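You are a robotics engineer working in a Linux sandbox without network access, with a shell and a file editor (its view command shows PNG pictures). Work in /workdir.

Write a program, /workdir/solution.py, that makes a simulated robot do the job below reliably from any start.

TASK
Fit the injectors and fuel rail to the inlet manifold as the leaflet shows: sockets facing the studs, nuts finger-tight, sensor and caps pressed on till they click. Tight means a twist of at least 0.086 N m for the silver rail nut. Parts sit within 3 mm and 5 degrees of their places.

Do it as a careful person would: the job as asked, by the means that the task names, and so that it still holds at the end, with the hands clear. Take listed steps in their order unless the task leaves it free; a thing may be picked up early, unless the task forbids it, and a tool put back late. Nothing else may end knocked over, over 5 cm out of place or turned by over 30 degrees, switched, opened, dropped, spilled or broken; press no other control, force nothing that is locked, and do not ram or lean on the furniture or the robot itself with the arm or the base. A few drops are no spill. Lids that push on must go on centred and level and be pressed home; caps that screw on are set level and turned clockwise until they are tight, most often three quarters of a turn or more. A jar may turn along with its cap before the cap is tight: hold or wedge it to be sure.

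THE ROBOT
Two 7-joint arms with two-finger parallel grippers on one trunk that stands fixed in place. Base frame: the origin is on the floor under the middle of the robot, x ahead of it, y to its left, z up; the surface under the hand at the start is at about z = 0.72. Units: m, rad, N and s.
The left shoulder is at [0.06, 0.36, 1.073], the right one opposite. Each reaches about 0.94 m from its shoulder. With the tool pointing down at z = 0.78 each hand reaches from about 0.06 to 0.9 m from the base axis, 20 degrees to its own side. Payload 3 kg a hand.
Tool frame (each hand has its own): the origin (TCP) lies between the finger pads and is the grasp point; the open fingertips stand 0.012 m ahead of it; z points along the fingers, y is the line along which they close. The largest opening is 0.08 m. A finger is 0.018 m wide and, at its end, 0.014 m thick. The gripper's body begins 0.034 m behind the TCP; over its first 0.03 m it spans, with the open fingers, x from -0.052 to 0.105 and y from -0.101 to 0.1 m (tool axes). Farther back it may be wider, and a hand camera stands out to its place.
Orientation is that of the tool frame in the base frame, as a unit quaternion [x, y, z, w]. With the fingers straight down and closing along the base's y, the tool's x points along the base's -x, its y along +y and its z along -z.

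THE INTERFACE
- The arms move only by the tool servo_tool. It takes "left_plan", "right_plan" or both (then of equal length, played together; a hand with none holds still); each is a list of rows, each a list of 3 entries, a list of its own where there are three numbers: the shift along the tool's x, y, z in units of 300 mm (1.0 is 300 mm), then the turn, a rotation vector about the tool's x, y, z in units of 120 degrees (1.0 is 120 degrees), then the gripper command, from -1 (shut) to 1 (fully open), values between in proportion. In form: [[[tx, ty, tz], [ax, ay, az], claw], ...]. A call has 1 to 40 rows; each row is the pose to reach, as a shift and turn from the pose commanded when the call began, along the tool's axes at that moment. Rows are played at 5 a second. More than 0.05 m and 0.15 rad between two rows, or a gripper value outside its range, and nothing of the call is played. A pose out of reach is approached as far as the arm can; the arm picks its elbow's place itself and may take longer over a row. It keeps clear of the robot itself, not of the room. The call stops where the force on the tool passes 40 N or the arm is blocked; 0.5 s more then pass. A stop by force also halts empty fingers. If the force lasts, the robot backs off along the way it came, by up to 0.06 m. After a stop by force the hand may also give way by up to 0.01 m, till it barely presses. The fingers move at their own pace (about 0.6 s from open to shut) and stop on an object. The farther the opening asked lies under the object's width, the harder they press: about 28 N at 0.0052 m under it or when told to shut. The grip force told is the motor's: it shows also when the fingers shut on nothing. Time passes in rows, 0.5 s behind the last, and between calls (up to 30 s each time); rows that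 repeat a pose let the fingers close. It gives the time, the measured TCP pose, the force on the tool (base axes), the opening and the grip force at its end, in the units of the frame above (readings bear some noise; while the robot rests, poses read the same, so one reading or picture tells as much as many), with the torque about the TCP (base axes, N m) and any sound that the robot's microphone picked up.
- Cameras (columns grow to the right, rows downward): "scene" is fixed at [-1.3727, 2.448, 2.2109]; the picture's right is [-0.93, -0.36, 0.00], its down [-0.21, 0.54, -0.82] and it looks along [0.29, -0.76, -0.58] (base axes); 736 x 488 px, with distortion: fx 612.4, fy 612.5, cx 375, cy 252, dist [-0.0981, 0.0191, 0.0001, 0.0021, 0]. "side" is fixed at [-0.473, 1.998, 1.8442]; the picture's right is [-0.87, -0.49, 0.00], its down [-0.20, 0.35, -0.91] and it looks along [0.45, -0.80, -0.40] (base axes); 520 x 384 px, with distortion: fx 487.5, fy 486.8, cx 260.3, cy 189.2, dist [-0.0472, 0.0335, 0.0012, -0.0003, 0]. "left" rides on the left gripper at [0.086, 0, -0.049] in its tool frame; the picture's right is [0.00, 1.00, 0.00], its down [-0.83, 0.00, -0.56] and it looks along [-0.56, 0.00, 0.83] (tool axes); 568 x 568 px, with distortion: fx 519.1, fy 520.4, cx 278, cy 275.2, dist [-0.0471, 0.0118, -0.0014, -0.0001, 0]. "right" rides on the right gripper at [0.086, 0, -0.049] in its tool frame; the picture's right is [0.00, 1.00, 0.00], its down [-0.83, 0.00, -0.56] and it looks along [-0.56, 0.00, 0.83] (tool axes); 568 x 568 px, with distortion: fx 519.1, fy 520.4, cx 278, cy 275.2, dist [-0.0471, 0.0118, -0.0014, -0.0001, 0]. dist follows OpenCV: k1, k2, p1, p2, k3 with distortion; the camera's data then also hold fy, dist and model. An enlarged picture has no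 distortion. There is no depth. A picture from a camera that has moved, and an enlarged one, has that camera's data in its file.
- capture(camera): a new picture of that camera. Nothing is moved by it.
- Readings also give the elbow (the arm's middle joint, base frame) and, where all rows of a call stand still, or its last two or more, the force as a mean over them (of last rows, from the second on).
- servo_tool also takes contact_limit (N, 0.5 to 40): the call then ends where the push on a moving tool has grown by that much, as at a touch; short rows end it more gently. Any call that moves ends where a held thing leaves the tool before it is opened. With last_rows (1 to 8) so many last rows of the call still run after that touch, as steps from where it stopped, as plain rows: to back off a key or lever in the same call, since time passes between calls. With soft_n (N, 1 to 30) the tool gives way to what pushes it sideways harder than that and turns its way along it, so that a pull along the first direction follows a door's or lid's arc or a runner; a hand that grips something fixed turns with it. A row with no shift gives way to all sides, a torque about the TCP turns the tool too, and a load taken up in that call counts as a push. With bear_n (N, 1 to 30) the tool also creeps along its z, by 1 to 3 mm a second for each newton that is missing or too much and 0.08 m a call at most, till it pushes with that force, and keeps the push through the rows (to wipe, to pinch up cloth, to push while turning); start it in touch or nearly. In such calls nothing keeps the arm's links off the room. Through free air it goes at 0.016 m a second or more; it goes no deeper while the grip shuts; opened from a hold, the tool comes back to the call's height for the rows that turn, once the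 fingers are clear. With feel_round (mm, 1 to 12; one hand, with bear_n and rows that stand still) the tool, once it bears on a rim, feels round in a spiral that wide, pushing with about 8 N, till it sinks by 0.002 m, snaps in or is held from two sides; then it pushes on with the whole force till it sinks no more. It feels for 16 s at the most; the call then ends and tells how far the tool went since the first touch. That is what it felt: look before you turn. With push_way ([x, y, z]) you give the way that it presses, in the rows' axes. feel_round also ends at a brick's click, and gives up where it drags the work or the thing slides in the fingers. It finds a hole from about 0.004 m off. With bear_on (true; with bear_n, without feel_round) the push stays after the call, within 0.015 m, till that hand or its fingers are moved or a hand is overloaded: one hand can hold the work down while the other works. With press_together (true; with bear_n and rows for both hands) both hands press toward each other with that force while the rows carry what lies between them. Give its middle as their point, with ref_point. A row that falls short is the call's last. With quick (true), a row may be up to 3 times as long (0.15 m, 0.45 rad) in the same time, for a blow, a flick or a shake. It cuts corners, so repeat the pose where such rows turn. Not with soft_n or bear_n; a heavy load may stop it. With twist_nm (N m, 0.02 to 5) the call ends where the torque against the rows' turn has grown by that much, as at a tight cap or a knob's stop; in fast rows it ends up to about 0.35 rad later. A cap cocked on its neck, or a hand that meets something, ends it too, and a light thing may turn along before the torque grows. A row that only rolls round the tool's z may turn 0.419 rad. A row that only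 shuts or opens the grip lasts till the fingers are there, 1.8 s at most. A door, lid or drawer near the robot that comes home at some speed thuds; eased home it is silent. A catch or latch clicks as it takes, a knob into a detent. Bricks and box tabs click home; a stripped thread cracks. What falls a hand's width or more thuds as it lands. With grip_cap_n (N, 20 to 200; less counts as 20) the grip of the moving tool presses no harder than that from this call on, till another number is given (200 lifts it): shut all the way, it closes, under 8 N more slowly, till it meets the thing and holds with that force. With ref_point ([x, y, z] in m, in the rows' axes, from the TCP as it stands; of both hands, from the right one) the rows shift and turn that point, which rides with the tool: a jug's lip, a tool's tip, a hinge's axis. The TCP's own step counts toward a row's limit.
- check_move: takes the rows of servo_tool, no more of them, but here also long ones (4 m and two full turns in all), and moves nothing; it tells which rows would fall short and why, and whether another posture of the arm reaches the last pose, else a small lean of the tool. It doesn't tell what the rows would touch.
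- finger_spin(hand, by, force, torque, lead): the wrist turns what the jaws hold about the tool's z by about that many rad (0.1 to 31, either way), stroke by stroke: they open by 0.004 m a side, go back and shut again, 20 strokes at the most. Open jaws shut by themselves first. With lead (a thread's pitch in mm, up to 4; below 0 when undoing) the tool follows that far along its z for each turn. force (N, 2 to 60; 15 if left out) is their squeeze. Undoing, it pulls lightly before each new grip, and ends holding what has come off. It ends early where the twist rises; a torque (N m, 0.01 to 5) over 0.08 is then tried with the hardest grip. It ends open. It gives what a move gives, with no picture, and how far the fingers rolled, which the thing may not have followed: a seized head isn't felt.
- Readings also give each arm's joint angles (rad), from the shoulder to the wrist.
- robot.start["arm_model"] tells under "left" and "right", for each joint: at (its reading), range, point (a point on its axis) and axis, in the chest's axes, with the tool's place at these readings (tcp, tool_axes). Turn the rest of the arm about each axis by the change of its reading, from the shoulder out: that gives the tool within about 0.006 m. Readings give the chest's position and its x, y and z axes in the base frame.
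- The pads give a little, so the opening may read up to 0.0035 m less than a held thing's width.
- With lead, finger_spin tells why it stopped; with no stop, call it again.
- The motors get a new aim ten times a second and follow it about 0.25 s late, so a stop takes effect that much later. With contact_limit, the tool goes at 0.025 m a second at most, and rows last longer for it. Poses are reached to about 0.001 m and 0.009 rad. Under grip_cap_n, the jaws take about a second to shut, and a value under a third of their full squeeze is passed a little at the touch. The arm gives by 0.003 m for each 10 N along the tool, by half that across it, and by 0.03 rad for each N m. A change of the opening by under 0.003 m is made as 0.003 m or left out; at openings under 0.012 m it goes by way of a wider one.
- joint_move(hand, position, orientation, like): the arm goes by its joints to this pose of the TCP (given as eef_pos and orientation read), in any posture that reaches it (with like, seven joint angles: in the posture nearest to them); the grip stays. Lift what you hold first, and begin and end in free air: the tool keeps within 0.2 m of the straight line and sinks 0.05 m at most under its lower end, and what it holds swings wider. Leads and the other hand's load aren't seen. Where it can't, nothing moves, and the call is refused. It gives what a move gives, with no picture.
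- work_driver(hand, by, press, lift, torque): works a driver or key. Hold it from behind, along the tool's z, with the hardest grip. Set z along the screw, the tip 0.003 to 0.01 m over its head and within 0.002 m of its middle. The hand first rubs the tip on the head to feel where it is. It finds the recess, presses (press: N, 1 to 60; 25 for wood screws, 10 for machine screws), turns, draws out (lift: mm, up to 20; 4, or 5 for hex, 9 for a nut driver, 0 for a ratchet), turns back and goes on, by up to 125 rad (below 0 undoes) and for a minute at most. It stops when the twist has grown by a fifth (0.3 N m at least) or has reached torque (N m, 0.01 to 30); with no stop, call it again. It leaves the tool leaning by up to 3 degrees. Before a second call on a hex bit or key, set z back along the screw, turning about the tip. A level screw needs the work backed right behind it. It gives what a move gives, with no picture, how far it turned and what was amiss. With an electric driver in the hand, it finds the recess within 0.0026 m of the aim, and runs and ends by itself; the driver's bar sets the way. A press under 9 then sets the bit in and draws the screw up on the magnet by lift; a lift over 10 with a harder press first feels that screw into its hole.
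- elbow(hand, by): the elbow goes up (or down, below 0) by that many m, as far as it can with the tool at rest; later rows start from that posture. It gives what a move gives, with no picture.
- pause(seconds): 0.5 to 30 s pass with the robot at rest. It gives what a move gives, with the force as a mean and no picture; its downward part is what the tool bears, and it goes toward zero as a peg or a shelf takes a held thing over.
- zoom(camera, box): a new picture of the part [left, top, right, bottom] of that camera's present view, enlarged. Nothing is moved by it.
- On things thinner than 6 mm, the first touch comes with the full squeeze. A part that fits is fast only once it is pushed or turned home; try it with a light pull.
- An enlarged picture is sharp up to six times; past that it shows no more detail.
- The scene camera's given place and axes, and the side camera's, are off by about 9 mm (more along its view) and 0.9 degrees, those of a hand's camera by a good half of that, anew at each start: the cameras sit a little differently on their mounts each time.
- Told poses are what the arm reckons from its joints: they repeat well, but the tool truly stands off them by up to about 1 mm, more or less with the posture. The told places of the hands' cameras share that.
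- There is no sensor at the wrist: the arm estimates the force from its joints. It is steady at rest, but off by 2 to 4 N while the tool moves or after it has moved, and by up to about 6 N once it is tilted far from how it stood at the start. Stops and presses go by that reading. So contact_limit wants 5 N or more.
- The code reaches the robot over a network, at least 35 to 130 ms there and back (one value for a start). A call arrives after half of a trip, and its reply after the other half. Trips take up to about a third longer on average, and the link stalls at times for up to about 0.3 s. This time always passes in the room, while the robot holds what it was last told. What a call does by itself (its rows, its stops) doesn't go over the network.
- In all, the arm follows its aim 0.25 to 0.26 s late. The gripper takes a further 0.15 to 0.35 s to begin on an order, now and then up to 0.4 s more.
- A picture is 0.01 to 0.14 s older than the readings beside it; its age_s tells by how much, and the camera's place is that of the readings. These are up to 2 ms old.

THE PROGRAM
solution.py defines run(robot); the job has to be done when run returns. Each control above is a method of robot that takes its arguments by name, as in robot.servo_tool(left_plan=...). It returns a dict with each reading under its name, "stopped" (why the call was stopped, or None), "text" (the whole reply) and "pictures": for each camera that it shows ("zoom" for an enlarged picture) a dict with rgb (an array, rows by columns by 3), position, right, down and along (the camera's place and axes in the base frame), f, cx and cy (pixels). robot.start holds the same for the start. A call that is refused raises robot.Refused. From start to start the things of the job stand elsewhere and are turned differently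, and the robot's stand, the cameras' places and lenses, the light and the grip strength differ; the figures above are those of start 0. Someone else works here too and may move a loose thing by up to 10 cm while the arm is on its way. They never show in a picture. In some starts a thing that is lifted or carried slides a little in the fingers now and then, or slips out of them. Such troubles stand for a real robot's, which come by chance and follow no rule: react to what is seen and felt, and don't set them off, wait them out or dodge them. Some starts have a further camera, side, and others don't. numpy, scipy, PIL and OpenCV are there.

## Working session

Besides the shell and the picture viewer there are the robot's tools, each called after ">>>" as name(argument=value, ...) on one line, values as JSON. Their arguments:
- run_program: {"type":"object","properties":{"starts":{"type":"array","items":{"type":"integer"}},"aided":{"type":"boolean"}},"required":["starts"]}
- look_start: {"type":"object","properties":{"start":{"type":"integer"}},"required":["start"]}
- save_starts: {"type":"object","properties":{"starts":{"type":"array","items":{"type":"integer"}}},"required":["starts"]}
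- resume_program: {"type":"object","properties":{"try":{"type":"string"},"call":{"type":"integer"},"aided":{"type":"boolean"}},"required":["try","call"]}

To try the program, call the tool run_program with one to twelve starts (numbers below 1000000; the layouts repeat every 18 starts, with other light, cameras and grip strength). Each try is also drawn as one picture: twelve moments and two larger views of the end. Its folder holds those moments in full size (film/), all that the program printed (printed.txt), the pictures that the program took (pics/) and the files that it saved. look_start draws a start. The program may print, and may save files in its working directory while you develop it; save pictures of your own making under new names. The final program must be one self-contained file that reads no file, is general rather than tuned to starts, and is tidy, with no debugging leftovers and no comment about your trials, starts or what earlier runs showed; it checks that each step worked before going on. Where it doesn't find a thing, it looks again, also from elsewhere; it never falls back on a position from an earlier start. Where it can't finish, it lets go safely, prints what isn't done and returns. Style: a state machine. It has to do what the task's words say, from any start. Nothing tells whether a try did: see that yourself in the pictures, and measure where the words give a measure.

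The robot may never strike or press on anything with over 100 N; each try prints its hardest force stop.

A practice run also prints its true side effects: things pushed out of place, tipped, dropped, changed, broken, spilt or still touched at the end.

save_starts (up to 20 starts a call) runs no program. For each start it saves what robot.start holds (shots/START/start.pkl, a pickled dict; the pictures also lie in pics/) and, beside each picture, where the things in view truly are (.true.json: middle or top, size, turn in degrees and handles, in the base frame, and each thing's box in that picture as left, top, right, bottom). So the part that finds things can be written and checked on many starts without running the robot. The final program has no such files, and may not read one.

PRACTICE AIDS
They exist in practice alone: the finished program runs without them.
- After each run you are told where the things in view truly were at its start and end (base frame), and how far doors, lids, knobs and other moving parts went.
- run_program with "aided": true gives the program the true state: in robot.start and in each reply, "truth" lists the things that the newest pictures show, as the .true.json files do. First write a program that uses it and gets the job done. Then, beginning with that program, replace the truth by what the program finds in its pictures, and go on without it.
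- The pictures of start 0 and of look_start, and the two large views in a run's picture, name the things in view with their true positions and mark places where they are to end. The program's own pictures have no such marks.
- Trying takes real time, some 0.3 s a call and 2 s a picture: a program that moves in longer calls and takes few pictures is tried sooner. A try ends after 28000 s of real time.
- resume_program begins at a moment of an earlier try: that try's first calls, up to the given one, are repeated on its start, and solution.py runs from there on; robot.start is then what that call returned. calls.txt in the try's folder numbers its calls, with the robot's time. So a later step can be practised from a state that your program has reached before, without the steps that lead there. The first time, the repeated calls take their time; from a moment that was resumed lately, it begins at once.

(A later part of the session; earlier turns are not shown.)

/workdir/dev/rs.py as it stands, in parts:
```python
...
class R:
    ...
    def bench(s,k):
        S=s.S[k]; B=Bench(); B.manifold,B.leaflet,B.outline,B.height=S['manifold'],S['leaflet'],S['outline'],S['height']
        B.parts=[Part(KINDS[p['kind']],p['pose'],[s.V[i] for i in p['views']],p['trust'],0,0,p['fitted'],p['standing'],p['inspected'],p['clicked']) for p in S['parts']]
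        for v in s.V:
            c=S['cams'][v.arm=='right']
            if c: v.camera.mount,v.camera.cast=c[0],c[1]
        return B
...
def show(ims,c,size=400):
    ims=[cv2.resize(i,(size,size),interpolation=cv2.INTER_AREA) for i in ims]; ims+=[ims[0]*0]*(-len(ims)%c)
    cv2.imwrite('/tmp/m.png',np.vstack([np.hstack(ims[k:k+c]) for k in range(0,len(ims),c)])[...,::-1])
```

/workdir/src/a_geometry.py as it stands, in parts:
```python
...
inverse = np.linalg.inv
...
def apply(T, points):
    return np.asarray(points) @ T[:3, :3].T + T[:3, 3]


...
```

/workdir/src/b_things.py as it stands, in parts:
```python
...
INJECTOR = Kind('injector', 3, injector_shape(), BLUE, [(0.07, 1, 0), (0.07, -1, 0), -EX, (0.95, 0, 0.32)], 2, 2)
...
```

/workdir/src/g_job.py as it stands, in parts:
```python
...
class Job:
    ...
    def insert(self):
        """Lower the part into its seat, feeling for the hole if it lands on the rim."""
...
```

```bash
cd /workdir && cat src/b_things.py
```

```text
# ---------------------------------------------------------------------------------------------
# The things of the job
# ---------------------------------------------------------------------------------------------
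# The manifold's frame lies on the bench under the middle boss; the studs stand toward -x, and y
# runs along the row of bosses. A part's frame lies in its lower end, with the same axes once the
# part is fitted.

NOTHING, GREEN, BLUE, RED, YELLOW, BLACK, GREY, METAL, PLATE, WOOD, PAPER = range(11)
ORIGIN = (0, 0, 0)
BOSSES = [(0, y) for y in (-78, 0, 78)]
STUDS = [(-40, y) for y in (-39, 39)]
PORT, NIPPLE, VALVE = (75, 60), (75, -60), (0, -88)
RACK_HOLES = [(35, y) for y in (215, 270, 325)]
BLOCK_HOLE = (35, 405)


def manifold_shape():
    shape = Shape(1.0)
    shape.box((-70, -135, 0), (110, 135, 6), PLATE)
    shape.box((-62, -112, 1), (-52, 112, 50), GREY, fillet=3)
    shape.lathe((75, 0, 36), EY, [(30, -105), (30, 95)], GREY)
    shape.lathe((75, 0, 36), EY, [(31, -125), (31, -105), (30, -105), (30, -104)], GREY, edges=False)
    shape.lathe((75, 0, 36), EY, [(26, -140), (26, -125)], GREY, edges=False)
    shape.lathe((75, 0, 36), EY, [(31, 95), (31, 116)], GREY, edges=False)
    for x, y in itertools.product((-60, 100), (-125, 125)):
        shape.lathe((x, y, 0), EZ, [(7, 6), (7, 10)], GREY, edges=False)
    for x, y in BOSSES:
        shape.lathe((0, y, 26), EX, [(17, -52), (17, 75)], GREY)
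        shape.lathe((x, y, 0), EZ, [(14, 26), (14, 56.5)], GREY)
        shape.lathe((x, y, 0), EZ, [(14, 56.5), (14, 60.5)], GREY, edges=False)
        shape.ring((x, y, 0), EZ, 9.9, 59.6, 1, sunk=1).ring((x, y, 0), EZ, 13.5, 60.5)
        shape.ring((-62, y, 26.3), -EX, 13.8, 0.05, 1)
    for x, y in STUDS:
        shape.lathe((x, y, 0), EZ, [(11, 6), (8.5, 109), (3.9, 109), (3.9, 154.1), (3, 155)], GREY, (1, 2, 4))
    shape.lathe((*PORT, 0), EZ, [(15, 36), (15, 80), (14.5, 80.5)], GREY, (2,))
    shape.ring((*PORT, 0), EZ, 6.8, 79.6, 1, sunk=1)
    shape.lathe((*NIPPLE, 0), EZ, [(9, 36), (9, 72)], GREY, (1,))
    shape.lathe((*NIPPLE, 0), EZ, [(3.6, 72), (3.6, 83), (2.6, 84)], YELLOW, (0, 1, 2))
    return shape


def holder_shape(low, high, holes, radius):
    shape = Shape(1.0).box(low, high, WOOD, fillet=0.6)
    for x, y in holes:
        shape.ring((x, y, 0), EZ, radius, high[2] - 1, 1, sunk=1).ring((x, y, 0), EZ, radius + 1, high[2], 1)
    return shape


def leaflet_shape():
    """A tent card; its frame lies under the middle of the front edge, with x toward the back."""
    shape = Shape(5.0)
    for foot, run in ((0, 134), (193, -59)):
        shape.box((-1, -210, 0), (1, 210, math.hypot(run, 265)), PAPER,
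                  at=shift(foot * MM) @ turn(EY * math.atan2(run, 265)))
    return shape


def bush_shape(radius, height, bore, colour):
    shape = Shape(0.4).lathe(ORIGIN, EZ, [(radius, 0.3), (radius, height - 0.3)], colour)
    for end, facing in ((0, -1), (height, 1)):
        shape.ring(ORIGIN, EZ, radius, end - 0.6 * facing)
        shape.ring(ORIGIN, EZ, bore, end - facing, facing, sunk=1)
    return shape


def cap_shape(colour):
    shape = Shape(0.4).lathe(ORIGIN, EZ, [(7.5, 0.3), (7.5, 16.6)], colour)
    shape.ring(ORIGIN, EZ, 7.5, 0.6).ring(ORIGIN, EZ, 7.5, 13).ring(ORIGIN, EZ, 6.6, 17, 1)
    return shape.ring(ORIGIN, EZ, 4.4, 0, -1).ring(ORIGIN, EZ, 6.6, 0, -1)


def nut_shape():
    shape = Shape(0.4).lathe(ORIGIN, EZ, [(8.5, 0), (8.5, 1.5)], METAL, (0, 1))
    for spin in spins(3, math.pi):
        shape.box((-3.75, -6.5, 1.5), (3.75, 6.5, 11), METAL, edges=False, at=spin)
    corners = [apply(spin, (7.5, 0, 0)) for spin in spins(6)]
    for a, b in zip(corners, corners[1:] + corners[:1]):
        shape.line(a + 11 * EZ, b + 11 * EZ).line(a + 2.5 * EZ, a + 11 * EZ)
    return shape.ring(ORIGIN, EZ, 4.25, 11, 1).ring(ORIGIN, EZ, 4.25, 0, -1)


def injector_shape():
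    shape = Shape(0.5)
    shape.lathe(ORIGIN, EZ, [(3.5, 0), (4.55, 1.5), (4.55, 24), (8.4, 24), (8.4, 40.3)], METAL, (0, 3))
    shape.lathe(ORIGIN, EZ, [(8.5, 40.3), (8.5, 65.3), (7.8, 66)], BLUE, (0, 1, 2))
    shape.lathe(ORIGIN, EZ, [(5.5, 66), (5.5, 77.8), (4.2, 80)], METAL, (1, 2))
    shape.ring(ORIGIN, EZ, 5.6, 73.8).ring(ORIGIN, EZ, 5.6, 76.4)
    return shape.box((-21.8, -7, 50), (-6, 7, 62), BLACK, fillet=1.5)


def sensor_shape():
    shape = Shape(0.5).lathe(ORIGIN, EZ, [(5.05, 0), (6.55, 1.5), (6.55, 13)], BLACK, (0, 1))
    shape.ring(ORIGIN, EZ, 6.7, 5.25).ring(ORIGIN, EZ, 6.7, 6.95)
    shape.box((-11.9, -10.9, 13), (11.9, 10.9, 29), BLACK, fillet=2.5)
    return shape.box((-26, -7, 17), (-11, 7, 27), METAL, fillet=1.2)


def rail_shape():
    shape = Shape(1.0).box((-9.4, -100, 10.6), (9.4, 100, 28), YELLOW, fillet=2.5)
    for x, y in BOSSES:
        shape.lathe((x, y, 0), EZ, [(10.5, 0), (10.5, 11)], YELLOW, (0,))
    for x, y in STUDS:
        shape.box((-50, y - 10, 24), (-8, y + 10, 28), YELLOW, fillet=0.8).ring((x, y, 0), EZ, 4.7, 27.5, 1, sunk=1)
    shape.lathe((*VALVE, 0), EZ, [(3.65, 28), (3.65, 39), (2.65, 40)], YELLOW, (0, 1, 2))
    return shape.lathe((0, 0, 19.2), EY, [(3.85, 100), (3.85, 122)], YELLOW, (1,))


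def hand_shape():
    """The gripper's body with its camera and the wrist, in the tool frame."""
    shape = Shape()
    for x, y, front in ((16, 89, -34), (12, 96, -36), (20, 90, -38), (12, 102, -41), (18.5, 98, -46), (27, 25, -60)):
        shape.box((-x, -y, -112), (x, y, front), edges=False)
    shape.box((-51, -17, -80), (-20, 17, -44.5), edges=False)
    shape.box((-11.5, -12, -28), (11.5, 12, -4.5), edges=False, at=shift(82.5 * MM, 0, -51 * MM) @ turn(-0.6 * EY))
    shape.box((0, -7, -5), (75, 7, 5), edges=False, at=shift(25 * MM, 0, -95 * MM) @ turn(-0.45 * EY))
    shape.box((30, -28, -155), (92, 28, -112), edges=False, at=turn(45 * DEG * EZ))
    return shape.lathe(ORIGIN, EZ, [(48, -260), (48, -110)], edges=False)


def finger_shape():
    """The finger on the side of +y, with its pad at y = 0."""
    shape = Shape().box((-9, 0, -6), (9, 14, 12), edges=False)
    return shape.box((-9.5, 5, -15), (9.5, 20, -6), edges=False).box((-10.5, 8, -34), (10.5, 26, -15), edges=False)


MANIFOLD, LEAFLET, HAND, FINGER = manifold_shape(), leaflet_shape(), hand_shape(), finger_shape()
RACK = holder_shape((15, 190, 0), (55, 350, 30), RACK_HOLES, 5)
BLOCK = holder_shape((15, 385, 0), (55, 425, 20), [BLOCK_HOLE], 7)


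def finger_poses(opening):
    return [spin @ shift(0, opening / 2, 0) for spin in spins(2)]


def resting(shape, T, point):
    """The pose in which a shape, turned as in T, touches the level z = 0 with one of its points over the origin."""
    x, y, _ = apply(T, point)
    return shift(-x, -y, -apply(T, shape.corners)[:, 2].min()) @ T


@dataclass(eq=False)
class Kind:
    name: str
    count: int
    shape: Shape
    colour: int             # the colour that it is found by
    ups: list               # the directions in it that may point up while it rests
    usual: int = 1          # so many of the first of those are the usual ones,
    steady: int = 3         # and so many are fit to put it down in
    symmetry: int = 1       # in so many turns about its z it looks the same
    reversible: bool = False
    lean: float = 0         # let go so many degrees off a rest, it still falls into it

    @cached_property
    def key(self):
        """The middle of its body of that colour."""
        solids = [solid for solid in self.shape.solids if solid.colour == self.colour]
        return max(solids, key=lambda solid: solid.half.prod()).centre[:3, 3]

    @cached_property
    def rests(self):
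        """Its poses on a level surface, with the key over the origin."""
        return [resting(self.shape, swing(up, EZ), self.key) for up in self.ups]

    def reversed(self, T):
        """A pose turned end for end."""
        return T @ shift(z=2 * self.shape.middle[2]) @ turn(math.pi * EX)

    def likenesses(self, T):
        """The poses in which it looks as it does in T."""
        poses = T @ spins(self.symmetry)
        return np.vstack([poses, self.reversed(poses)]) if self.reversible else poses

    def off_rest(self, T, rest):
        """The least turn that brings it from a pose into a rest."""
        poses = self.likenesses(T)
        return swing(apply(pose(poses[np.argmax(poses[:, 2, :3] @ rest[2, :3])]), rest[2, :3]), EZ)

    def settled(self, T, height):
        """The pose into which it falls when it is let go just over a level surface."""
        by = max((self.off_rest(T, rest) for rest in self.rests), key=np.trace)
        return shift(*apply(T, self.key)[:2], height) @ resting(self.shape, by @ T, self.key)

    def landings(self, rest, lean):
        """The poses over the origin that lean off a rest by an angle."""
        tips = [turn(lean * spin[:3, 0]) for spin in spins(4 if lean else 1)]
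        sides = spins(2 if self.symmetry > 1 and abs(rest[2, 2]) < 0.9 else 1)
        return np.vstack([spins(8) @ resting(self.shape, tip @ rest @ side, self.key) for tip in tips for side in sides])


ROUND = 24
SEAL = Kind('seal', 3, bush_shape(9.5, 12, 5, GREEN), GREEN, [EZ, EX], symmetry=ROUND, reversible=True, lean=28)
INJECTOR = Kind('injector', 3, injector_shape(), BLUE, [(0.07, 1, 0), (0.07, -1, 0), -EX, (0.95, 0, 0.32)], 2, 2)
SPACER = Kind('spacer', 2, bush_shape(8.5, 30, 4.6, BLACK), BLACK, [EZ, EX], symmetry=ROUND, reversible=True, lean=12)
RAIL = Kind('fuel rail', 1, rail_shape(), YELLOW, [EZ, (-1, 0, -0.07), (0.52, 0, 0.85), (0, -0.065, -1)], 1, 2)
NUT = Kind('rail nut', 2, nut_shape(), METAL, [EZ, -EZ, (0, 1, -0.11)], symmetry=6, lean=26)
RED_CAP = Kind('red cap', 1, cap_shape(RED), RED, [EZ, -EZ, EX], symmetry=ROUND, lean=18)
YELLOW_CAP = Kind('yellow cap', 1, cap_shape(YELLOW), YELLOW, [EZ, -EZ, EX], symmetry=ROUND, lean=18)
SENSOR = Kind('air sensor', 1, sensor_shape(), BLACK, [EY, -EY, -EX, -EZ, (0.64, 0, 0.76)], 2, 4, lean=18)
CAPS = (RED_CAP, YELLOW_CAP)
KINDS = [RAIL, INJECTOR, SEAL, RED_CAP, YELLOW_CAP, SENSOR, SPACER, NUT]
```

```bash
cd /workdir && cat > dev/endpics.py <<'EOF'
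import sys,glob,cv2,numpy as np
# the last review's pictures of some runs: one row a run
rows=[]
for d in sys.argv[1:]:
    fs=sorted(glob.glob(f'/workdir/runs/{d}/pics/*.png'),key=lambda f:int(f.split('/')[-1].split('_')[0]))[-10:]
    ims=[cv2.resize(cv2.imread(f),(150,150),interpolation=cv2.INTER_AREA) for f in fs]
    cv2.putText(ims[0],d[-3:],(3,16),0,.6,(0,255,255),2)
    rows.append(np.hstack(ims))
cv2.imwrite('/tmp/m.png',np.vstack(rows))
EOF
./py dev/endpics.py 030_start131 030_start132 030_start134 030_start136 030_start137
```

```text
(no output)
```

View /tmp/m.png

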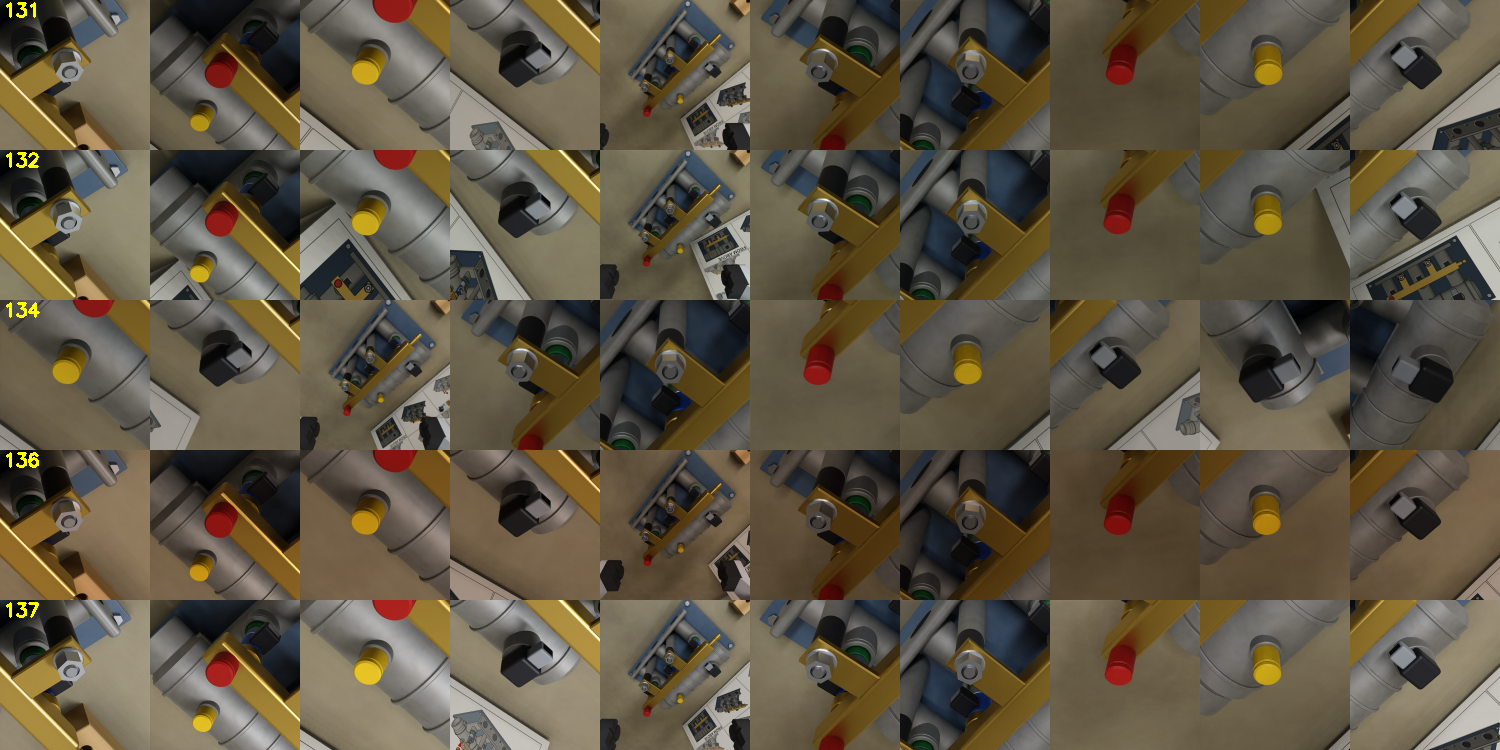

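```bash
cd /workdir && cat dev/pics.py | head -40; ls runs/021_start71; cat runs/021_start71/trace.txt | head -80; cat shots/17/pics/*left*.true.json | head -c 1500
```

```text
from lib import *
def loadrun(r):
    L=pickle.load(open(glob.glob(f'/workdir/runs/{r}/log.pkl')[0],'rb')); cams={}; V=[]
    for P in L:
        c=cams.setdefault(P['arm'],Camera(P['mount'])); c.mount=P['mount']
        v=View(P['picture'],c,P['tool'],P['opening']); v.truth=P['truth']; v.tag=P['tag']; v.arm=P['arm']; v.n=P['n']; v.opening=P['opening']; V.append(v)
    return V
if __name__=='__main__':
    V=loadrun(sys.argv[1]); idx=eval(sys.argv[2]); size=int(sys.argv[4]); ims=[]
    for i in idx:
        im=cv2.resize(V[i].rgb.astype(np.uint8),(size,size),interpolation=cv2.INTER_AREA); cv2.putText(im,f'{i} {V[i].tag}'[:28],(3,14),0,0.45,(255,255,0),1); ims.append(im)
    c=int(sys.argv[3]); ims+=[ims[0]*0]*(-len(ims)%c)
    cv2.imwrite('/tmp/m.png',np.vstack([np.hstack(ims[k:k+c]) for k in range(0,len(ims),c)])[...,::-1])
calls.txt
film
film.png
log.pkl
pics
printed.txt
snap.pkl
solution.py
texts.txt
trace.txt
[0] t0 c0 p0 survey
[1] t20 c17 p8 calibrate
     missing {}
     cpu 15.4
[2] t52 c36 p16 choose
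     l seal at [167 328   7] -> SEAT c3.6 th0 pick0 tip7 w19+14
[3] t52 c36 p16 approach
     refit (array([ 0.2,  0.5, -0.1]), '28 deg', 'sharp 0.82')
     l seal at [168 328   6] -> SEAT c3.6 th0 pick0 tip7 w19+14
[4] t68 c38 p17 pick
[5] t77 c43 p17 carry
     in_hand truth-guess [-1.  -0.3  0.8] truth-fit [-1.  -0.6 -0. ] tilt 0 fit 0 yaw -115.0
     slide [-0.1 -0.2  0.8] [ 0.1  0.  -0.1] drift [-0.  -0.   0.3] open 15.7
[6] t84 c45 p18 insert
     47 servo_tool stopped in row 3 (left hand): the force on the tool changed by as much as was asked; the commanded pose now li 
     left -0.5
[7] t87 c47 p18 release
[8] t90 c50 p18 check
     near_seat 1 seal (array([-0.2,  0.3, -0.5]), array([-0.1, -0.3,  0. ]))
[9] t90 c51 p19 choose
     l seal at [-53 395   7] -> SEAT c4.2 th0 pick0 tip7 w19+14
[10] t90 c51 p19 approach
     refit (array([ 0.3, -0.1, -0. ]), '22 deg', 'sharp 0.88')
     l seal at [-53 395   6] -> SEAT c4.2 th0 pick0 tip7 w19+14
[11] t95 c53 p20 pick
[12] t103 c58 p20 carry
     in_hand truth-guess [-0.2  0.4  0.8] truth-fit [-0.   0.4 -0.3] tilt 1 fit 1 yaw 179.0
     slide [-0.1  0.   1.1] [ 0.1 -0.  -0.1] drift [-0.  -0.3  0.4] open 16.0
[13] t108 c60 p21 insert
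     62 servo_tool stopped in row 4 (left hand): the force on the tool changed by as much as was asked; the commanded pose now li 
     left -0.1
[14] t111 c62 p21 release
[15] t114 c65 p21 check
     near_seat 1 seal (array([ 0.3, -0.2, -1. ]), array([0.6, 0. , 0. ]))
[16] t114 c66 p22 choose
     r seal at [-255  255    6] -> SEAT c4.0 th0 pick0 tip7 w19+14
[17] t114 c66 p22 approach
     refit (array([ 0.6, -0.1, -0. ]), '13 deg', 'sharp 0.90')
     r seal at [-254  255    6] -> SEAT c4.0 th0 pick0 tip7 w19+14
[18] t124 c69 p23 pick
[19] t132 c74 p23 carry
     in_hand truth-guess [-0.4  0.2  1.5] truth-fit [-0.2  0.1 -0. ] tilt 1 fit 0 yaw -153.0
     slide [-0.1 -0.2  1.5] [ 0.  -0.2  0. ] drift [ 0.6  0.3 -0.4] open 16.0
[20] t136 c76 p24 insert
     78 servo_tool stopped in row 4 (right hand): the force on the tool changed by as much as was asked; the commanded pose now l 
     left 1.2
[21] t139 c78 p24 release
[22] t142 c81 p24 check
     near_seat 1 seal (array([ 0.3, -0.2,  0.2]), array([0.1, 0.2, 0. ]))
[23] t142 c82 p25 choose
     cpu 8.8
[24] t142 c82 p25 inspect
     refit (array([-0.3,  1.6,  0.7]), '10 deg', 'sharp 0.43')
[25] t157 c86 p27 choose
     cpu 5.7
[26] t157 c86 p27 extract
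     cpu 10.0
[27] t157 c86 p27 choose
     l injector at [136 138   9] -> spot[0.43 0.33] c15.9 th90 pick2 tip77 w11+14
[28] t157 c86 p27 approach
     refit (array([ 0.8, -0.5,  0.1]), '4 deg', 'sharp 0.42')
     l injector at [137 138   9] -> spot[0.43 0.33] c5.8 th90 pick2 tip77 w11+14
[29] t186 c89 p28 pick
[30] t194 c94 p28 carry
     in_hand truth-guess [-0.6 -0.7  0. ] truth-fit [-0.6 -0.3  0.5] tilt 90 fit 89 yaw 85.0
     slide [-0.1  0.1  0.2] [0.3 1.  0.4] drift [0. 0. 0.] open 9.8
[31] t198 c96 p29 put_down
     97 servo_tool stopped in row 7 (left hand): the force on the tool changed by as much as was asked; the commanded pose now li 
[32] t200 c97 p29 release
[33] t203 c100 p29 choose
     l injector at [-98 350   9] -> holder(35, 270) c7.8 th80 pick11 tip55 w30+14
[34] t203 c100 p29 approach
     refit (array([ 0.1, -0.7,  0.2]), '0 deg', 'sharp 0.57')
     l injector at [-98 349   9] -> holder(35, 270) c4.0 th80 pick11 tip55 w30+14
[35] t211 c102 p30 pick
[36] t219 c107 p30 carry
     in_hand truth-guess [ 1.  -0.2  0.6] truth-fit [ 1.4 -0.1  0.4] tilt 1 fit 1 yaw 29.0
     slide [-0.   0.1  0.6] [ 0.2 -0.5 -0.2] drift [-0.7 -0.  -0.3] open 29.4
[37] t224 c109 p31 insert
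     111 servo_tool stopped in row 10 (left hand): the force on the tool changed by as much as was asked; the commanded pose now l 
{"time_s": 0.0, "things": [{"name": "injector seal", "centre": [0.745, 0.308, 0.726], "size": [0.019, 0.019, 0.012], "yaw": -35.0, "tilt": 0, "foot_top_z": [0.72, 0.732], "box": [336, 263, 357, 285]}, {"name": "fuel injector", "centre": [0.746, 0.411, 0.728], "size": [0.017, 0.03, 0.08], "yaw": -33.0, "tilt": 90, "foot_top_z": [0.719, 0.738], "box": [413, 251, 479, 301]}, {"name": "injector seal", "centre": [0.525, 0.375, 0.726], "size": [0.019, 0.019, 0.012], "yaw": 175.0, "tilt": 0, "foot_top_z": [0.72, 0.732], "box": [441, 12, 471, 43]}, {"name": "fuel injector", "centre": [0.574, 0.012, 0.734], "size": [0.017, 0.03, 0.08], "yaw": 98.0, "tilt": 90, "foot_top_z": [0.725, 0.744], "box": [-19, 88, 4, 153]}, {"name": "fuel injector", "centre": [0.7, 0.118, 0.728], "size": [0.017, 0.03, 0.08], "yaw": 65.0, "tilt": 90, "foot_top_z": [0.719, 0.738], "box": [119, 201, 168, 275]}, {"name": "rail spacer", "centre": [0.726, -0.062, 0.735], "size": [0.017, 0.017, 0.03], "yaw": 133.0, "tilt": 0, "foot_top_z": [0.72, 0.75]}, {"name": "rail spacer", "centre": [0.38, -0.038, 0.735], "size": [0.017, 0.017, 0.03], "yaw": -115.0, "tilt": 0, "foot_top_z": [0.72, 0.75]}, {"name": "fuel rail", "centre": [0.616, -0.315, 0.74], "size": [0.222, 0.061, 0.04], "yaw": -101.0, "tilt": 0, "foot_top_z": [0.72, 0.76]}, {"name": "silver rail nut", "centre": [0.756, -0.113, 0.725], "size": [0.017, 0.017, 0.011], "yaw": 37.0, "tilt": 0, "foot_top_z": [0.72, 0.731]}, {"name": "silver rail nut", "centre": [0.
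```

```bash
cd /workdir && cat src/e_motion.py
```

```text
# ---------------------------------------------------------------------------------------------
# Reach, room and moves
# ---------------------------------------------------------------------------------------------

DOWN = pose(np.diag([-1.0, 1.0, -1.0]))
WIDE = 0.08
GIVE = 0.5 * MM         # of the arm, for each newton
AMPLE = 0.018           # room enough for a fast move
QUARTERS = np.array([0.25, 0.5, 0.75])
LIFTS = [(0.03, 0), (0.08, 0), (0.14, 0), (0.2, 0), (0.2, 0.1), (0.32, 0.05)]       # up, and in toward the robot
BOWS = (0, 0.2, -0.2, 0.4, -0.4, 0.65, -0.65)
GATES = [(-0.12, y, 0) for y in (0, -0.04, 0.04, -0.08, 0.08)] + [(x, y, 0) for x in (-0.1, 0, 0.075) for y in (-0.16, 0.16)]


class Trouble(Exception):
    """A step did not go as planned."""


class Chain:
    """The kinematics of one arm. Every method takes many postures or poses at once."""

    EASY = np.array([0, 0.2, 0, 1.9, 0, 1.2, 0])
    ELBOW_OUT = np.array([-1.1, 0.9, 1.2, 2.1, -1, 1.2, 0])
    BALLS = np.array([(0, 0), (0.25, 0), (0.5, 0), (0, 0.075), (0.25, 0.045)])      # share toward the elbow, and m sideways

    def __init__(self, model, chest):
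        self.zero = np.array(model['at'])
        self.low, self.high = np.array(model['range']).T
        self.points = apply(chest, model['point'])
        self.axes = unit(model['axis']) @ chest[:3, :3].T
        self.home = chest @ pose(Rotation.from_matrix(np.array(model['tool_axes']).T).as_matrix(), model['tcp'])

    def forward(self, q):
        """The tool's pose, the Jacobian, and the middles of balls that enclose the wrist and the forearm."""
        R, p = np.tile(np.eye(3), (len(q), 1, 1)), np.zeros((len(q), 3))
        points, axes = [], []
        for point, axis, by in zip(self.points, self.axes, (q - self.zero).T[:, :, None, None]):
            points.append(R @ point + p)
            axes.append(R @ axis)
            K = np.cross(np.eye(3), axis)
            R = R @ (np.eye(3) + np.sin(by) * K + (1 - np.cos(by)) * (K @ K))
            p = points[-1] - R @ point
        T = np.tile(np.eye(4), (len(q), 1, 1))
        T[:, :3, :3], T[:, :3, 3] = R @ self.home[:3, :3], R @ self.home[:3, 3] + p
        points, axes = np.stack(points, 1), np.stack(axes, 1)
        balls = points[:, None, 5] + self.BALLS @ np.stack([points[:, 3] - points[:, 5], axes[:, 5]], 1)
        return T, np.concatenate([np.cross(axes, T[:, None, :3, 3] - points), axes], 2).transpose(0, 2, 1), balls

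    def strains(self, q):
        """For each joint, how ill at ease it is."""
        margin = np.minimum(q - self.low, self.high - q)
        cost = (np.maximum(0.5 - margin, 0) / 0.4) ** 2 + (0.03, 0.03, 0.06, 0.03, 0.06, 0.03, 0.03) * (q - self.EASY) ** 2
        cost[:, 2] += (np.maximum(np.abs(q[:, 2]) - 1.6, 0) / 0.5) ** 2
        cost[:, 3] += (np.maximum(0.95 - q[:, 3], 0) / 0.4) ** 2
        cost[:, 5] += (np.maximum(0.6 - q[:, 5], 0) / 0.6) ** 2 + (np.maximum(q[:, 5] - 2.2, 0) / 0.4) ** 2
        return cost

    def strain(self, q):
        return self.strains(q).sum(1)

    def pursue(self, q, goals, steps, ease=0.0):
        """Move the joints as little as will reach the goals; give the postures and which have arrived."""
        for k in range(steps + 1):
            T, J, _ = self.forward(q)
            miss = np.hstack([goals[:, :3, 3] - T[:, :3, 3], rotation_vector(goals[:, :3, :3] @ T[:, :3, :3].transpose(0, 2, 1))])
            if k == steps:
                return q, (norm(miss[:, :3]) < 2 * MM) & (norm(miss[:, 3:]) < 0.01)
            relief = -(self.strains(q + 1e-3) - self.strains(q - 1e-3)) / 2e-3 * ease if ease and k < steps - 3 else 0 * q
            relief = relief / np.maximum(norm(relief) / 0.25, 1)[:, None]
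            pull = np.linalg.solve(J @ J.transpose(0, 2, 1) + 2e-4 * np.eye(6), miss[..., None] - J @ relief[..., None])
            by = (J.transpose(0, 2, 1) @ pull)[..., 0] + relief
            q = np.clip(q + by / np.maximum(np.abs(by).max(1, keepdims=True) / 0.5, 1), self.low + 0.06, self.high - 0.06)
            q[:, 3] = np.clip(q[:, 3], 0.52, 2.86)

    def solve(self, goals):
        """The easiest postures for tool poses, and their strain; it is infinite out of reach."""
        best, least = np.tile(self.EASY, (len(goals), 1)), np.full(len(goals), np.inf)
        wrist = goals[:, :3, 3] - 0.2 * goals[:, :3, 2] - self.points[0]
        for start, toll in ((self.EASY, 0), (self.ELBOW_OUT, 0.6)):
            todo = np.flatnonzero((least > 0.5 + toll) & (norm(wrist) < 0.82))
            if not len(todo):
                break
            q = np.tile(start, (len(todo), 1))
            q[:, 0] += np.arctan2(wrist[todo, 1], wrist[todo, 0]) * np.sign(self.axes[0, 2])
            T, J, _ = self.forward(q)
            roll = (rotation_vector(goals[todo, :3, :3] @ T[:, :3, :3].transpose(0, 2, 1)) * J[:, 3:, 6]).sum(1)
            middle = (self.low[6] + self.high[6]) / 2
            q[:, 6] = (roll - middle + math.pi) % (2 * math.pi) + middle - math.pi
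            q, arrived = self.pursue(q, goals[todo], 18, ease=0.6)
            strain = np.where(arrived, self.strain(q) + toll, np.inf)
            better = strain < least[todo]
            best[todo[better]], least[todo[better]] = q[better], strain[better]
        return best, least

    def follow(self, q, path):
        """The postures along a path of poses, or None if the arm can't follow it smoothly."""
        postures = [q[None]]
        for T in path:
            q, arrived = self.pursue(postures[-1], T[None], 3)
            if not arrived[0] or np.abs(q - postures[-1]).max() > 0.8:
                return None
            postures.append(q)
        return np.vstack(postures)


class Field:
    """The distance to a shape, looked up in a grid."""

    def __init__(self, shape, step, limit):
        self.step, self.low = step, shape.corners.min(0) - limit - step
        axes = [np.arange(low, high, step) for low, high in zip(self.low, shape.corners.max(0) + limit + 2 * step)]
        self.values = np.array([distance(shape.solids, np.stack(np.meshgrid([x], *axes[1:], indexing='ij'), -1)[0], limit)
                                for x in axes[0]], np.float32)

    def least(self, poses, points):
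        """For each pose of the shape, its distance to the nearest of the points."""
        def look_up(some):
            local = (points[None] - some[:, None, :3, 3]).astype(np.float32) @ some[:, :3, :3].astype(np.float32)
            index = np.clip((local - self.low) / self.step + 0.5, 0, np.array(self.values.shape) - 1).astype(np.intp)
            return self.values[index[..., 0], index[..., 1], index[..., 2]].min(1)
        return batched(look_up, poses, size=100)


HAND_FIELD = Field(HAND, 2 * MM, 0.03)
HAND_POINTS = np.vstack([HAND.corners[(HAND.corners[:, 2] > -0.11) | (np.abs(HAND.corners[:, :2]).max(1) > 0.03)],
                         np.array([(x, y, z) for x, z in ((16, -34), (-16, -34), (20, -38), (-20, -38)) for y in range(-80, 81, 10)]) * MM])
FINGER_POINTS = FINGER.skin[(FINGER.skin[:, 1] > 12 * MM) | (FINGER.skin[:, 2] > 5 * MM) | (np.abs(FINGER.skin[:, 0]) > 8 * MM)][::2]
FINGER_POINTS = np.vstack([FINGER_POINTS, FINGER.corners])


def finger_points(opening):
    """Points on both fingers in the tool frame, for one opening or for each of many."""
    left = FINGER_POINTS + np.multiply.outer(opening, EY / 2)[..., None, :]
    return np.concatenate([left, left * (-1, -1, 1)], -2)


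class Room:
    """How much room the hand has among the things on the bench; the leaflet counts as closer than it is."""

    def __init__(self, bench, without=None):
        self.height, self.solids = bench.height, bench.solids(without)
        things = [(shape, bench.manifold) for shape in (MANIFOLD, RACK, BLOCK) if bench.manifold is not None]
        things += [(part.kind.shape, part.pose) for part in bench.parts if part is not without]
        if bench.leaflet is not None:
            things.append((LEAFLET, bench.leaflet @ shift(-8 * MM)))
            self.solids = self.solids + LEAFLET.placed(things[-1][1])
        points = np.vstack([apply(T, shape.skin) for shape, T in things] + [np.zeros((1, 3))])
        self.points = points[np.unique((points / (5 * MM)).round(), axis=0, return_index=True)[1]]

    def around(self, poses, points, floor=1):
        """The room round points that ride with each pose; the room over the bench top counts floor times."""
        at = spread_out(poses, points)
        return np.minimum(distance(self.solids, at), (at[..., 2] - self.height) * floor).min(1)

    def fingers(self, tools, opening, floor=1):
        return batched(lambda some, openings: self.around(some, finger_points(openings), floor),
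                       tools, np.broadcast_to(opening, len(tools)), size=500)

    def body(self, tools):
        def room_of(some):
            corners = spread_out(some, HAND.corners)
            low, high = corners.min((0, 1)) - 0.03, corners.max((0, 1)) + 0.03
            near = self.points[((self.points > low) & (self.points < high)).all(1)]
            room = self.around(some, HAND_POINTS)
            return np.minimum(room, HAND_FIELD.least(some, near)) if len(near) else room
        return batched(room_of, tools, size=500)

    def hand(self, tools, opening, load=None):
        """The room round the whole hand and the points that it carries."""
        room = np.minimum(self.fingers(tools, opening), self.body(tools))
        return room if load is None else np.minimum(room, self.around(tools, load))

    def links(self, balls):
        """The room round the wrist and the forearm."""
        return np.minimum(distance(self.solids, balls, 0.12), balls[..., 2] - self.height).min(1) - 0.085


def divided(way, step=0.04, arc=0.13):
    """Evenly spaced poses along a way, without its first."""
    path = []
    for A, B in zip(way, way[1:]):
        length, swept = gap(A, B)
        count = max(1, math.ceil(length / step), math.ceil(swept / arc))
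        path += [between(A, B, (k + 1) / count) for k in range(count)]
    return path


def evenly(way):
    """Poses along a way, about one row of the arm apart."""
    fine = [way[0]] + divided(way, 0.005, 0.016)
    gone = np.cumsum([0] + [max(length / 0.04, swept / 0.125) for length, swept in map(gap, fine, fine[1:])])
    marks = np.linspace(0, gone[-1], math.ceil(gone[-1] + 1e-6) + 1)[1:]
    return [fine[min(k, len(fine) - 1)] for k in np.searchsorted(gone, marks)]


def bowed(A, B, turning, bow):
    """A way between two poses that is turned as given at its quarters, and whose middle lies off the line by a vector."""
    return [A, *(pose(R, A[:3, 3] + share * (B[:3, 3] - A[:3, 3]) + math.sin(math.pi * share) * bow)
                 for R, share in zip(turning, QUARTERS)), B]


def at_height(T, z):
    return moved(T, max(z - T[2, 3], 0) * EZ)


class Arm:
    """One arm with its gripper and camera."""

    def __init__(self, link, name):
        self.link, self.name = link, name
        start = link.robot.start
        self.chain = Chain(link.model[name], pose(np.array(start['chest axes']).T, start['chest position']))
        self.side = np.sign(self.chain.points[0, 1])
        self.aim = self.opening
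        self.camera = None

    @property
    def tool(self):
        reading = self.link.reading
        return pose(Rotation.from_quat(reading[self.name + '_orientation']).as_matrix(), reading[self.name + '_eef_pos'])

    @property
    def joints(self):
        return np.array(self.link.reading[self.name + '_joint angles'])

    @property
    def opening(self):
        return self.link.reading[self.name + '_gripper_width']

    @property
    def force(self):
        return np.array(self.link.reading[self.name + '_wrist_force'])

    def play(self, path, opening=None, **options):
        """Take the tool through poses that lie close together; give why it stopped, if it did."""
        self.aim = self.aim if opening is None else opening
        for first in range(0, len(path), 40):
            steps = [inverse(self.tool) @ T for T in path[first:first + 40]]
            rows = [[(T[:3, 3] / 0.3).tolist(), (rotation_vector(T) / (120 * DEG)).tolist(),
                     float(np.clip(2 * self.aim / WIDE - 1, -1, 1))] for T in steps]
            if stopped := self.link.call('servo_tool', **{self.name + '_plan': rows}, **options)['stopped']:
                return stopped
        return None

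    def go(self, *way, opening=None, step=0.04, rest=0, **options):
        path = divided([self.tool, *way], step)
        return self.play(path + path[-1:] * rest, opening, **options)

    def creep(self, T, limit=8, step=5 * MM):
        """Go slowly toward a pose till something is touched; give how much of the way is left."""
        self.go(T, step=step, contact_limit=limit)
        return gap(self.tool, T)[0]

    def push(self, force, **options):
        """Bear straight down."""
        return self.play([self.tool] * 6, bear_n=force, push_way=(-self.tool[2, :3]).tolist(), **options)

    def press(self, force):
        """Bear straight down, then take back the way by which the arm has given."""
        if not self.push(force):
            self.play([moved(self.tool, force * GIVE * EZ)])

    def grip(self, opening, **options):
        return self.play([self.tool], opening, **options)

    def look(self, point=None, radius=None):
        """A picture of all that the camera sees, or of what lies within a radius of a point."""
        size = self.link.picture_size
        box = [0, 0, size, size]
        if point is not None:
            x, y, z = apply(inverse(self.tool @ self.camera.mount), point)
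            half = np.clip(self.link.focus * radius / z, size / 12, size / 2)
            u, v = np.clip(size / 2 + self.link.focus * np.array([x, y]) / z, half, size - half)
            box = [float(edge) for edge in (u - half, v - half, u + half, v + half)]
        picture = self.link.call('zoom', camera=self.name, box=box)['pictures']['zoom']
        told = pose(Rotation.from_matrix(np.column_stack([picture[k] for k in ('right', 'down', 'along')])).as_matrix(),
                    picture['position'])
        if self.camera is None:
            self.told_mount = inverse(self.tool) @ told
            self.camera = Camera(self.told_mount)
        return View(picture, self.camera, pose(told @ inverse(self.told_mount), self.tool[:3, 3]), self.opening)

    def berth(self, path, room, load, opening):
        """The least room that the hand, and the points it carries, have along a path, but for its tight ends."""
        tools = np.array(divided([self.tool, *path], 0.012, 0.08))
        clear = room.hand(tools, opening, load)
        leaving = 0.25 * norm(tools[:, :3, 3] - self.tool[:3, 3]) + min(clear[0], 4 * MM)
        arriving = 0.25 * norm(tools[:, :3, 3] - tools[-1, :3, 3]) + np.clip(clear[-1], 1 * MM, 4 * MM)
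        return clear[clear < np.minimum(leaving, arriving) - 2 * MM].min(initial=AMPLE)

    def turning(self, goal, posture):
        """How the tool is turned after one, two and three quarters of the way to a pose."""
        if gap(self.tool, goal)[1] < 1.2:
            return [between(self.tool, goal, share) for share in QUARTERS]
        return self.chain.forward(self.joints + QUARTERS[:, None] * (posture - self.joints))[0]

    def ways(self, goal, posture, bench):
        """Paths to a pose, from low and direct ones to high ones that keep near the robot."""
        start, turning = self.tool, self.turning(goal, posture)
        for rise, pull, level, back in [(0, 0, False, 0)] + [(*lift, level, back) for back in (0, 0.06)
                                                             for lift in LIFTS for level in (False, True)]:
            first, last = start @ shift(z=-back), goal @ shift(z=-back)
            top = max(first[2, 3], last[2, 3], bench.height + rise + 0.08)
            A, B = (at_height(T, top if level else min(T[2, 3] + rise, top)) for T in (first, last))
            yield evenly([start, first, *bowed(A, B, turning, -pull * EX), last, goal])

    def tracks(self, goal, posture, bench):
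        """Ways to a pose, direct or by a gate at the manifold's side, that pass over little where a part may get lost."""
        start, turning = self.tool, self.turning(goal, posture)

        def risk(way):
            places = np.array(way)[:, :3, 3]
            gone = np.cumsum([0, *norm(np.diff(places, axis=0))])
            steps = np.arange(0, gone[-1], 0.01)
            return bench.hazard(np.column_stack([np.interp(steps, gone, axis) for axis in places.T])).sum()
        gates = [goal] + [pose(goal, (x, y, goal[2, 3])) for x, y, _ in apply(bench.manifold, GATES)]
        ways = [min(([*bowed(start, gate, turning, bow * np.cross(EZ, gate[:3, 3] - start[:3, 3])), goal] for bow in BOWS), key=risk)
                for gate in gates]
        return ways[:1] + sorted(ways[1:], key=risk)[:4]

    def low_ways(self, goal, posture, bench, room, load, opening):
        """Paths along the tracks to a pose that keep a load just clear of the things below."""
        start = self.tool
        ladder = min(start[2, 3], goal[2, 3]) + np.arange(0, 0.25, 0.02)
        for track in self.tracks(goal, posture, bench):
            tools = np.array([start, *divided(track, 0.025)])
            rungs = np.repeat(tools, len(ladder), 0)
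            rungs[:, 2, 3] = np.tile(ladder, len(tools))
            tight = room.hand(rungs, opening, load).reshape(len(tools), -1) < 1.4 * AMPLE
            least = np.where(tight, ladder + 0.02, ladder[0]).max(1)
            least[[0, -1]] = np.maximum(least[[0, -1]], (start[2, 3], goal[2, 3]))
            apart = np.abs(np.subtract.outer(*[np.arange(len(tools))] * 2))
            tools[:, 2, 3] = (least - 0.025 * np.maximum(apart - 1, 0)).max(1)
            yield evenly([start, *tools, goal])

    def best_way(self, goal, posture, bench, room, load, opening):
        """The path to a pose that has most room, is safest for a load and leaves the arm most at ease; its strain and room."""
        def risk(path):
            return 0 if load is None else bench.hazard(spread_out(np.array(path), load.mean(0)[None])[:, 0]).sum()
        options, paths = [], self.ways(goal, posture, bench)
        if load is not None:
            paths = sorted([*paths, *self.low_ways(goal, posture, bench, room, load, opening)], key=risk)
        for path in paths:
            berth = self.berth(path, room, load, opening)
            postures = self.chain.follow(self.joints, path) if berth > 3 * MM else None
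            if postures is not None and room.links(self.chain.forward(postures)[2]).min() > 0:
                strain = self.chain.strain(postures[-1:])[0]
                options.append((strain + 3 * (1 - berth / AMPLE) ** 2 + 0.3 * risk(path), strain, berth, path))
                if sum(option[2] == AMPLE for option in options) > 3 * (strain > self.chain.strain(posture[None])[0] + 0.5):
                    break
        return min(options, key=lambda option: option[0], default=(np.inf, np.inf, 0, None))[1:]

    def travel(self, goal, bench, part=None, opening=None):
        """Go to a pose through free air, holding a part or not."""
        room = Room(bench, part)
        load = None if part is None else apply(inverse(self.tool) @ part.pose, part.kind.shape.skin[::3])
        width = max(self.opening, opening or 0)
        (posture,), (strain,) = self.chain.solve(goal[None])
        if not np.isfinite(strain):
            raise Trouble('a pose is out of reach')
        for leeway in (0.8, np.inf):
            reached, berth, path = self.best_way(goal, posture, bench, room, load, width)
            if reached - strain < leeway:
                path = path if berth > 8 * MM else divided([self.tool, *path], 0.02, 0.07)
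                if stopped := self.play(path + path[-1:], opening):
                    raise Trouble(stopped)
                if gap(self.tool, goal)[0] < 0.012 and gap(self.tool, goal)[1] < 0.05:
                    return
            if leeway < np.inf:
                self.change_posture(goal, posture, bench, room, load)
        raise Trouble('there is no free way')

    def change_posture(self, goal, posture, bench, room, load):
        """Rise, and go by the joints to a place above a pose, in the posture that suits it."""
        def aloft(T):
            return pose(T, (np.clip(T[0, 3], 0.42, 0.62), T[1, 3], max(T[2, 3], bench.height + 0.28)))
        ups = [[self.tool @ shift(z=-back), at_height(self.tool @ shift(z=-back), bench.height + 0.2), aloft(self.tool)]
               for back in (0, 0.04, 0.1)]
        up = next((way for way in ups if self.berth(way, room, load, self.opening) > 4 * MM), None)
        if up is None:
            return
        if stopped := self.go(*up):
            raise Trouble(stopped)
        way, like = divided([goal, aloft(goal)]), posture[None]
        for T in way:
            like, _ = self.chain.pursue(like, T[None], 3)
        likes = np.vstack([like, self.chain.solve(aloft(goal)[None])[0]])
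        downs = [self.chain.follow(q, [*way[::-1], goal]) for q in likes]
        like = likes[np.argmin([np.inf if down is None else self.chain.strain(down).max() for down in downs])]
        if not self.take_posture(like):
            postures = np.linspace(self.joints, like, 13)
            tools, _, balls = self.chain.forward(postures)
            if (room.links(balls).min() > 0.02 and tools[:, 2, 3].min() > bench.height + 0.18
                    and self.berth(list(tools[1:]), room, load, self.opening) == AMPLE):
                all(self.take_posture(q) for q in postures[3::3])

    def take_posture(self, q):
        """Go to a posture by the joints; give whether the robot has found a way."""
        T = self.chain.forward(q[None])[0][0]
        try:
            reply = self.link.call('joint_move', hand=self.name, position=T[:3, 3].tolist(), like=q.tolist(),
                                   orientation=Rotation.from_matrix(T[:3, :3]).as_quat().tolist())
        except Trouble:
            return False
        if reply['stopped']:
            raise Trouble(reply['stopped'])
        return True

    def viewpoint(self, point, distances, slant, heading, bench):
        """The tool pose from which to see a point, as near to a wished slant and heading as is easy."""
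        options = list(itertools.product(distances, slant + np.array([0, -15, 15, 30]) * DEG, heading + np.arange(-5, 7) * 20 * DEG))
        tools = np.array([shift(*point) @ turn(h * EZ) @ turn(-s * EY) @ pose(np.column_stack([EY, EX, -EZ])) @ shift(z=-d)
                          @ inverse(self.camera.mount) for d, s, h in options])
        postures, cost = self.chain.solve(tools)
        room = Room(bench)
        clear = np.minimum(room.hand(tools, WIDE), room.links(self.chain.forward(postures)[2]))
        cost += [4 * abs(d - distances[0]) + 2.5 * abs(s - slant) + 1.5 * abs(h - heading) for d, s, h in options]
        cost[clear < 0.025] = np.inf
        for k in np.argsort(cost)[:np.isfinite(cost).sum()]:
            eye = (tools[k] @ self.camera.mount)[:3, 3]
            if not hidden(room.solids, eye, (point + unit(eye - point) * 0.03)[None])[0]:
                return tools[k]
        return None


class Link:
    """The robot, with the newest of its readings."""

    def __init__(self, robot):
        self.robot, self.reading = robot, dict(robot.start)
        self.model = robot.start['arm_model']
        picture = robot.start['pictures']['left']
        self.picture_size, self.focus = min(picture['rgb'].shape[:2]), picture['f']
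        self.clicks = 0

    def call(self, control, **arguments):
        try:
            reply = getattr(self.robot, control)(**arguments)
        except self.robot.Refused as refusal:
            raise Trouble(f'{control} was refused: {refusal}') from None
        self.reading.update(reply)
        self.clicks += any(sound in str(reply.get('heard')) for sound in ('snap', 'click'))
        return reply
```

```bash
cd /workdir && cat > /tmp/a.py <<'EOF'
import sys; sys.path.insert(0,'/workdir/dev')
from rs import *
r=R('021_start71')
B=r.bench(26)
print(B.manifold[:3,3])
for p in B.parts:
    if p.kind is INJECTOR:
        T=inverse(B.manifold)@p.pose
        print((T[:3,3]*1e3).round(1),(apply(T,(0,0,.08))*1e3).round(1),T[:3,0].round(2))
print([ (i,v.tag) for i,v in enumerate(r.V)][14:34])
show([r.V[i].rgb.astype(np.uint8) for i in (9,25,26)],3,500)
EOF
./py /tmp/a.py
```

```text
[ 0.58 -0.02  0.72]
[-41.6  18.5  13.5] [37.4 30.7 15.4] [ 0.15 -0.99  0.06]
[194.  461.8   8.8] [152.9 393.1   8.8] [ 0.86 -0.51  0.07]
[ 86.8 158.1   9.1] [161.  128.3   9.1] [0.37 0.93 0.07]
[(14, 'calibrate'), (15, 'calibrate'), (16, 'approach'), (17, 'carry'), (18, 'check'), (19, 'approach'), (20, 'carry'), (21, 'check'), (22, 'approach'), (23, 'carry'), (24, 'check'), (25, 'inspect'), (26, 'inspect'), (27, 'approach'), (28, 'carry'), (29, 'approach'), (30, 'carry'), (31, 'approach'), (32, 'carry'), (33, 'check')]
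```

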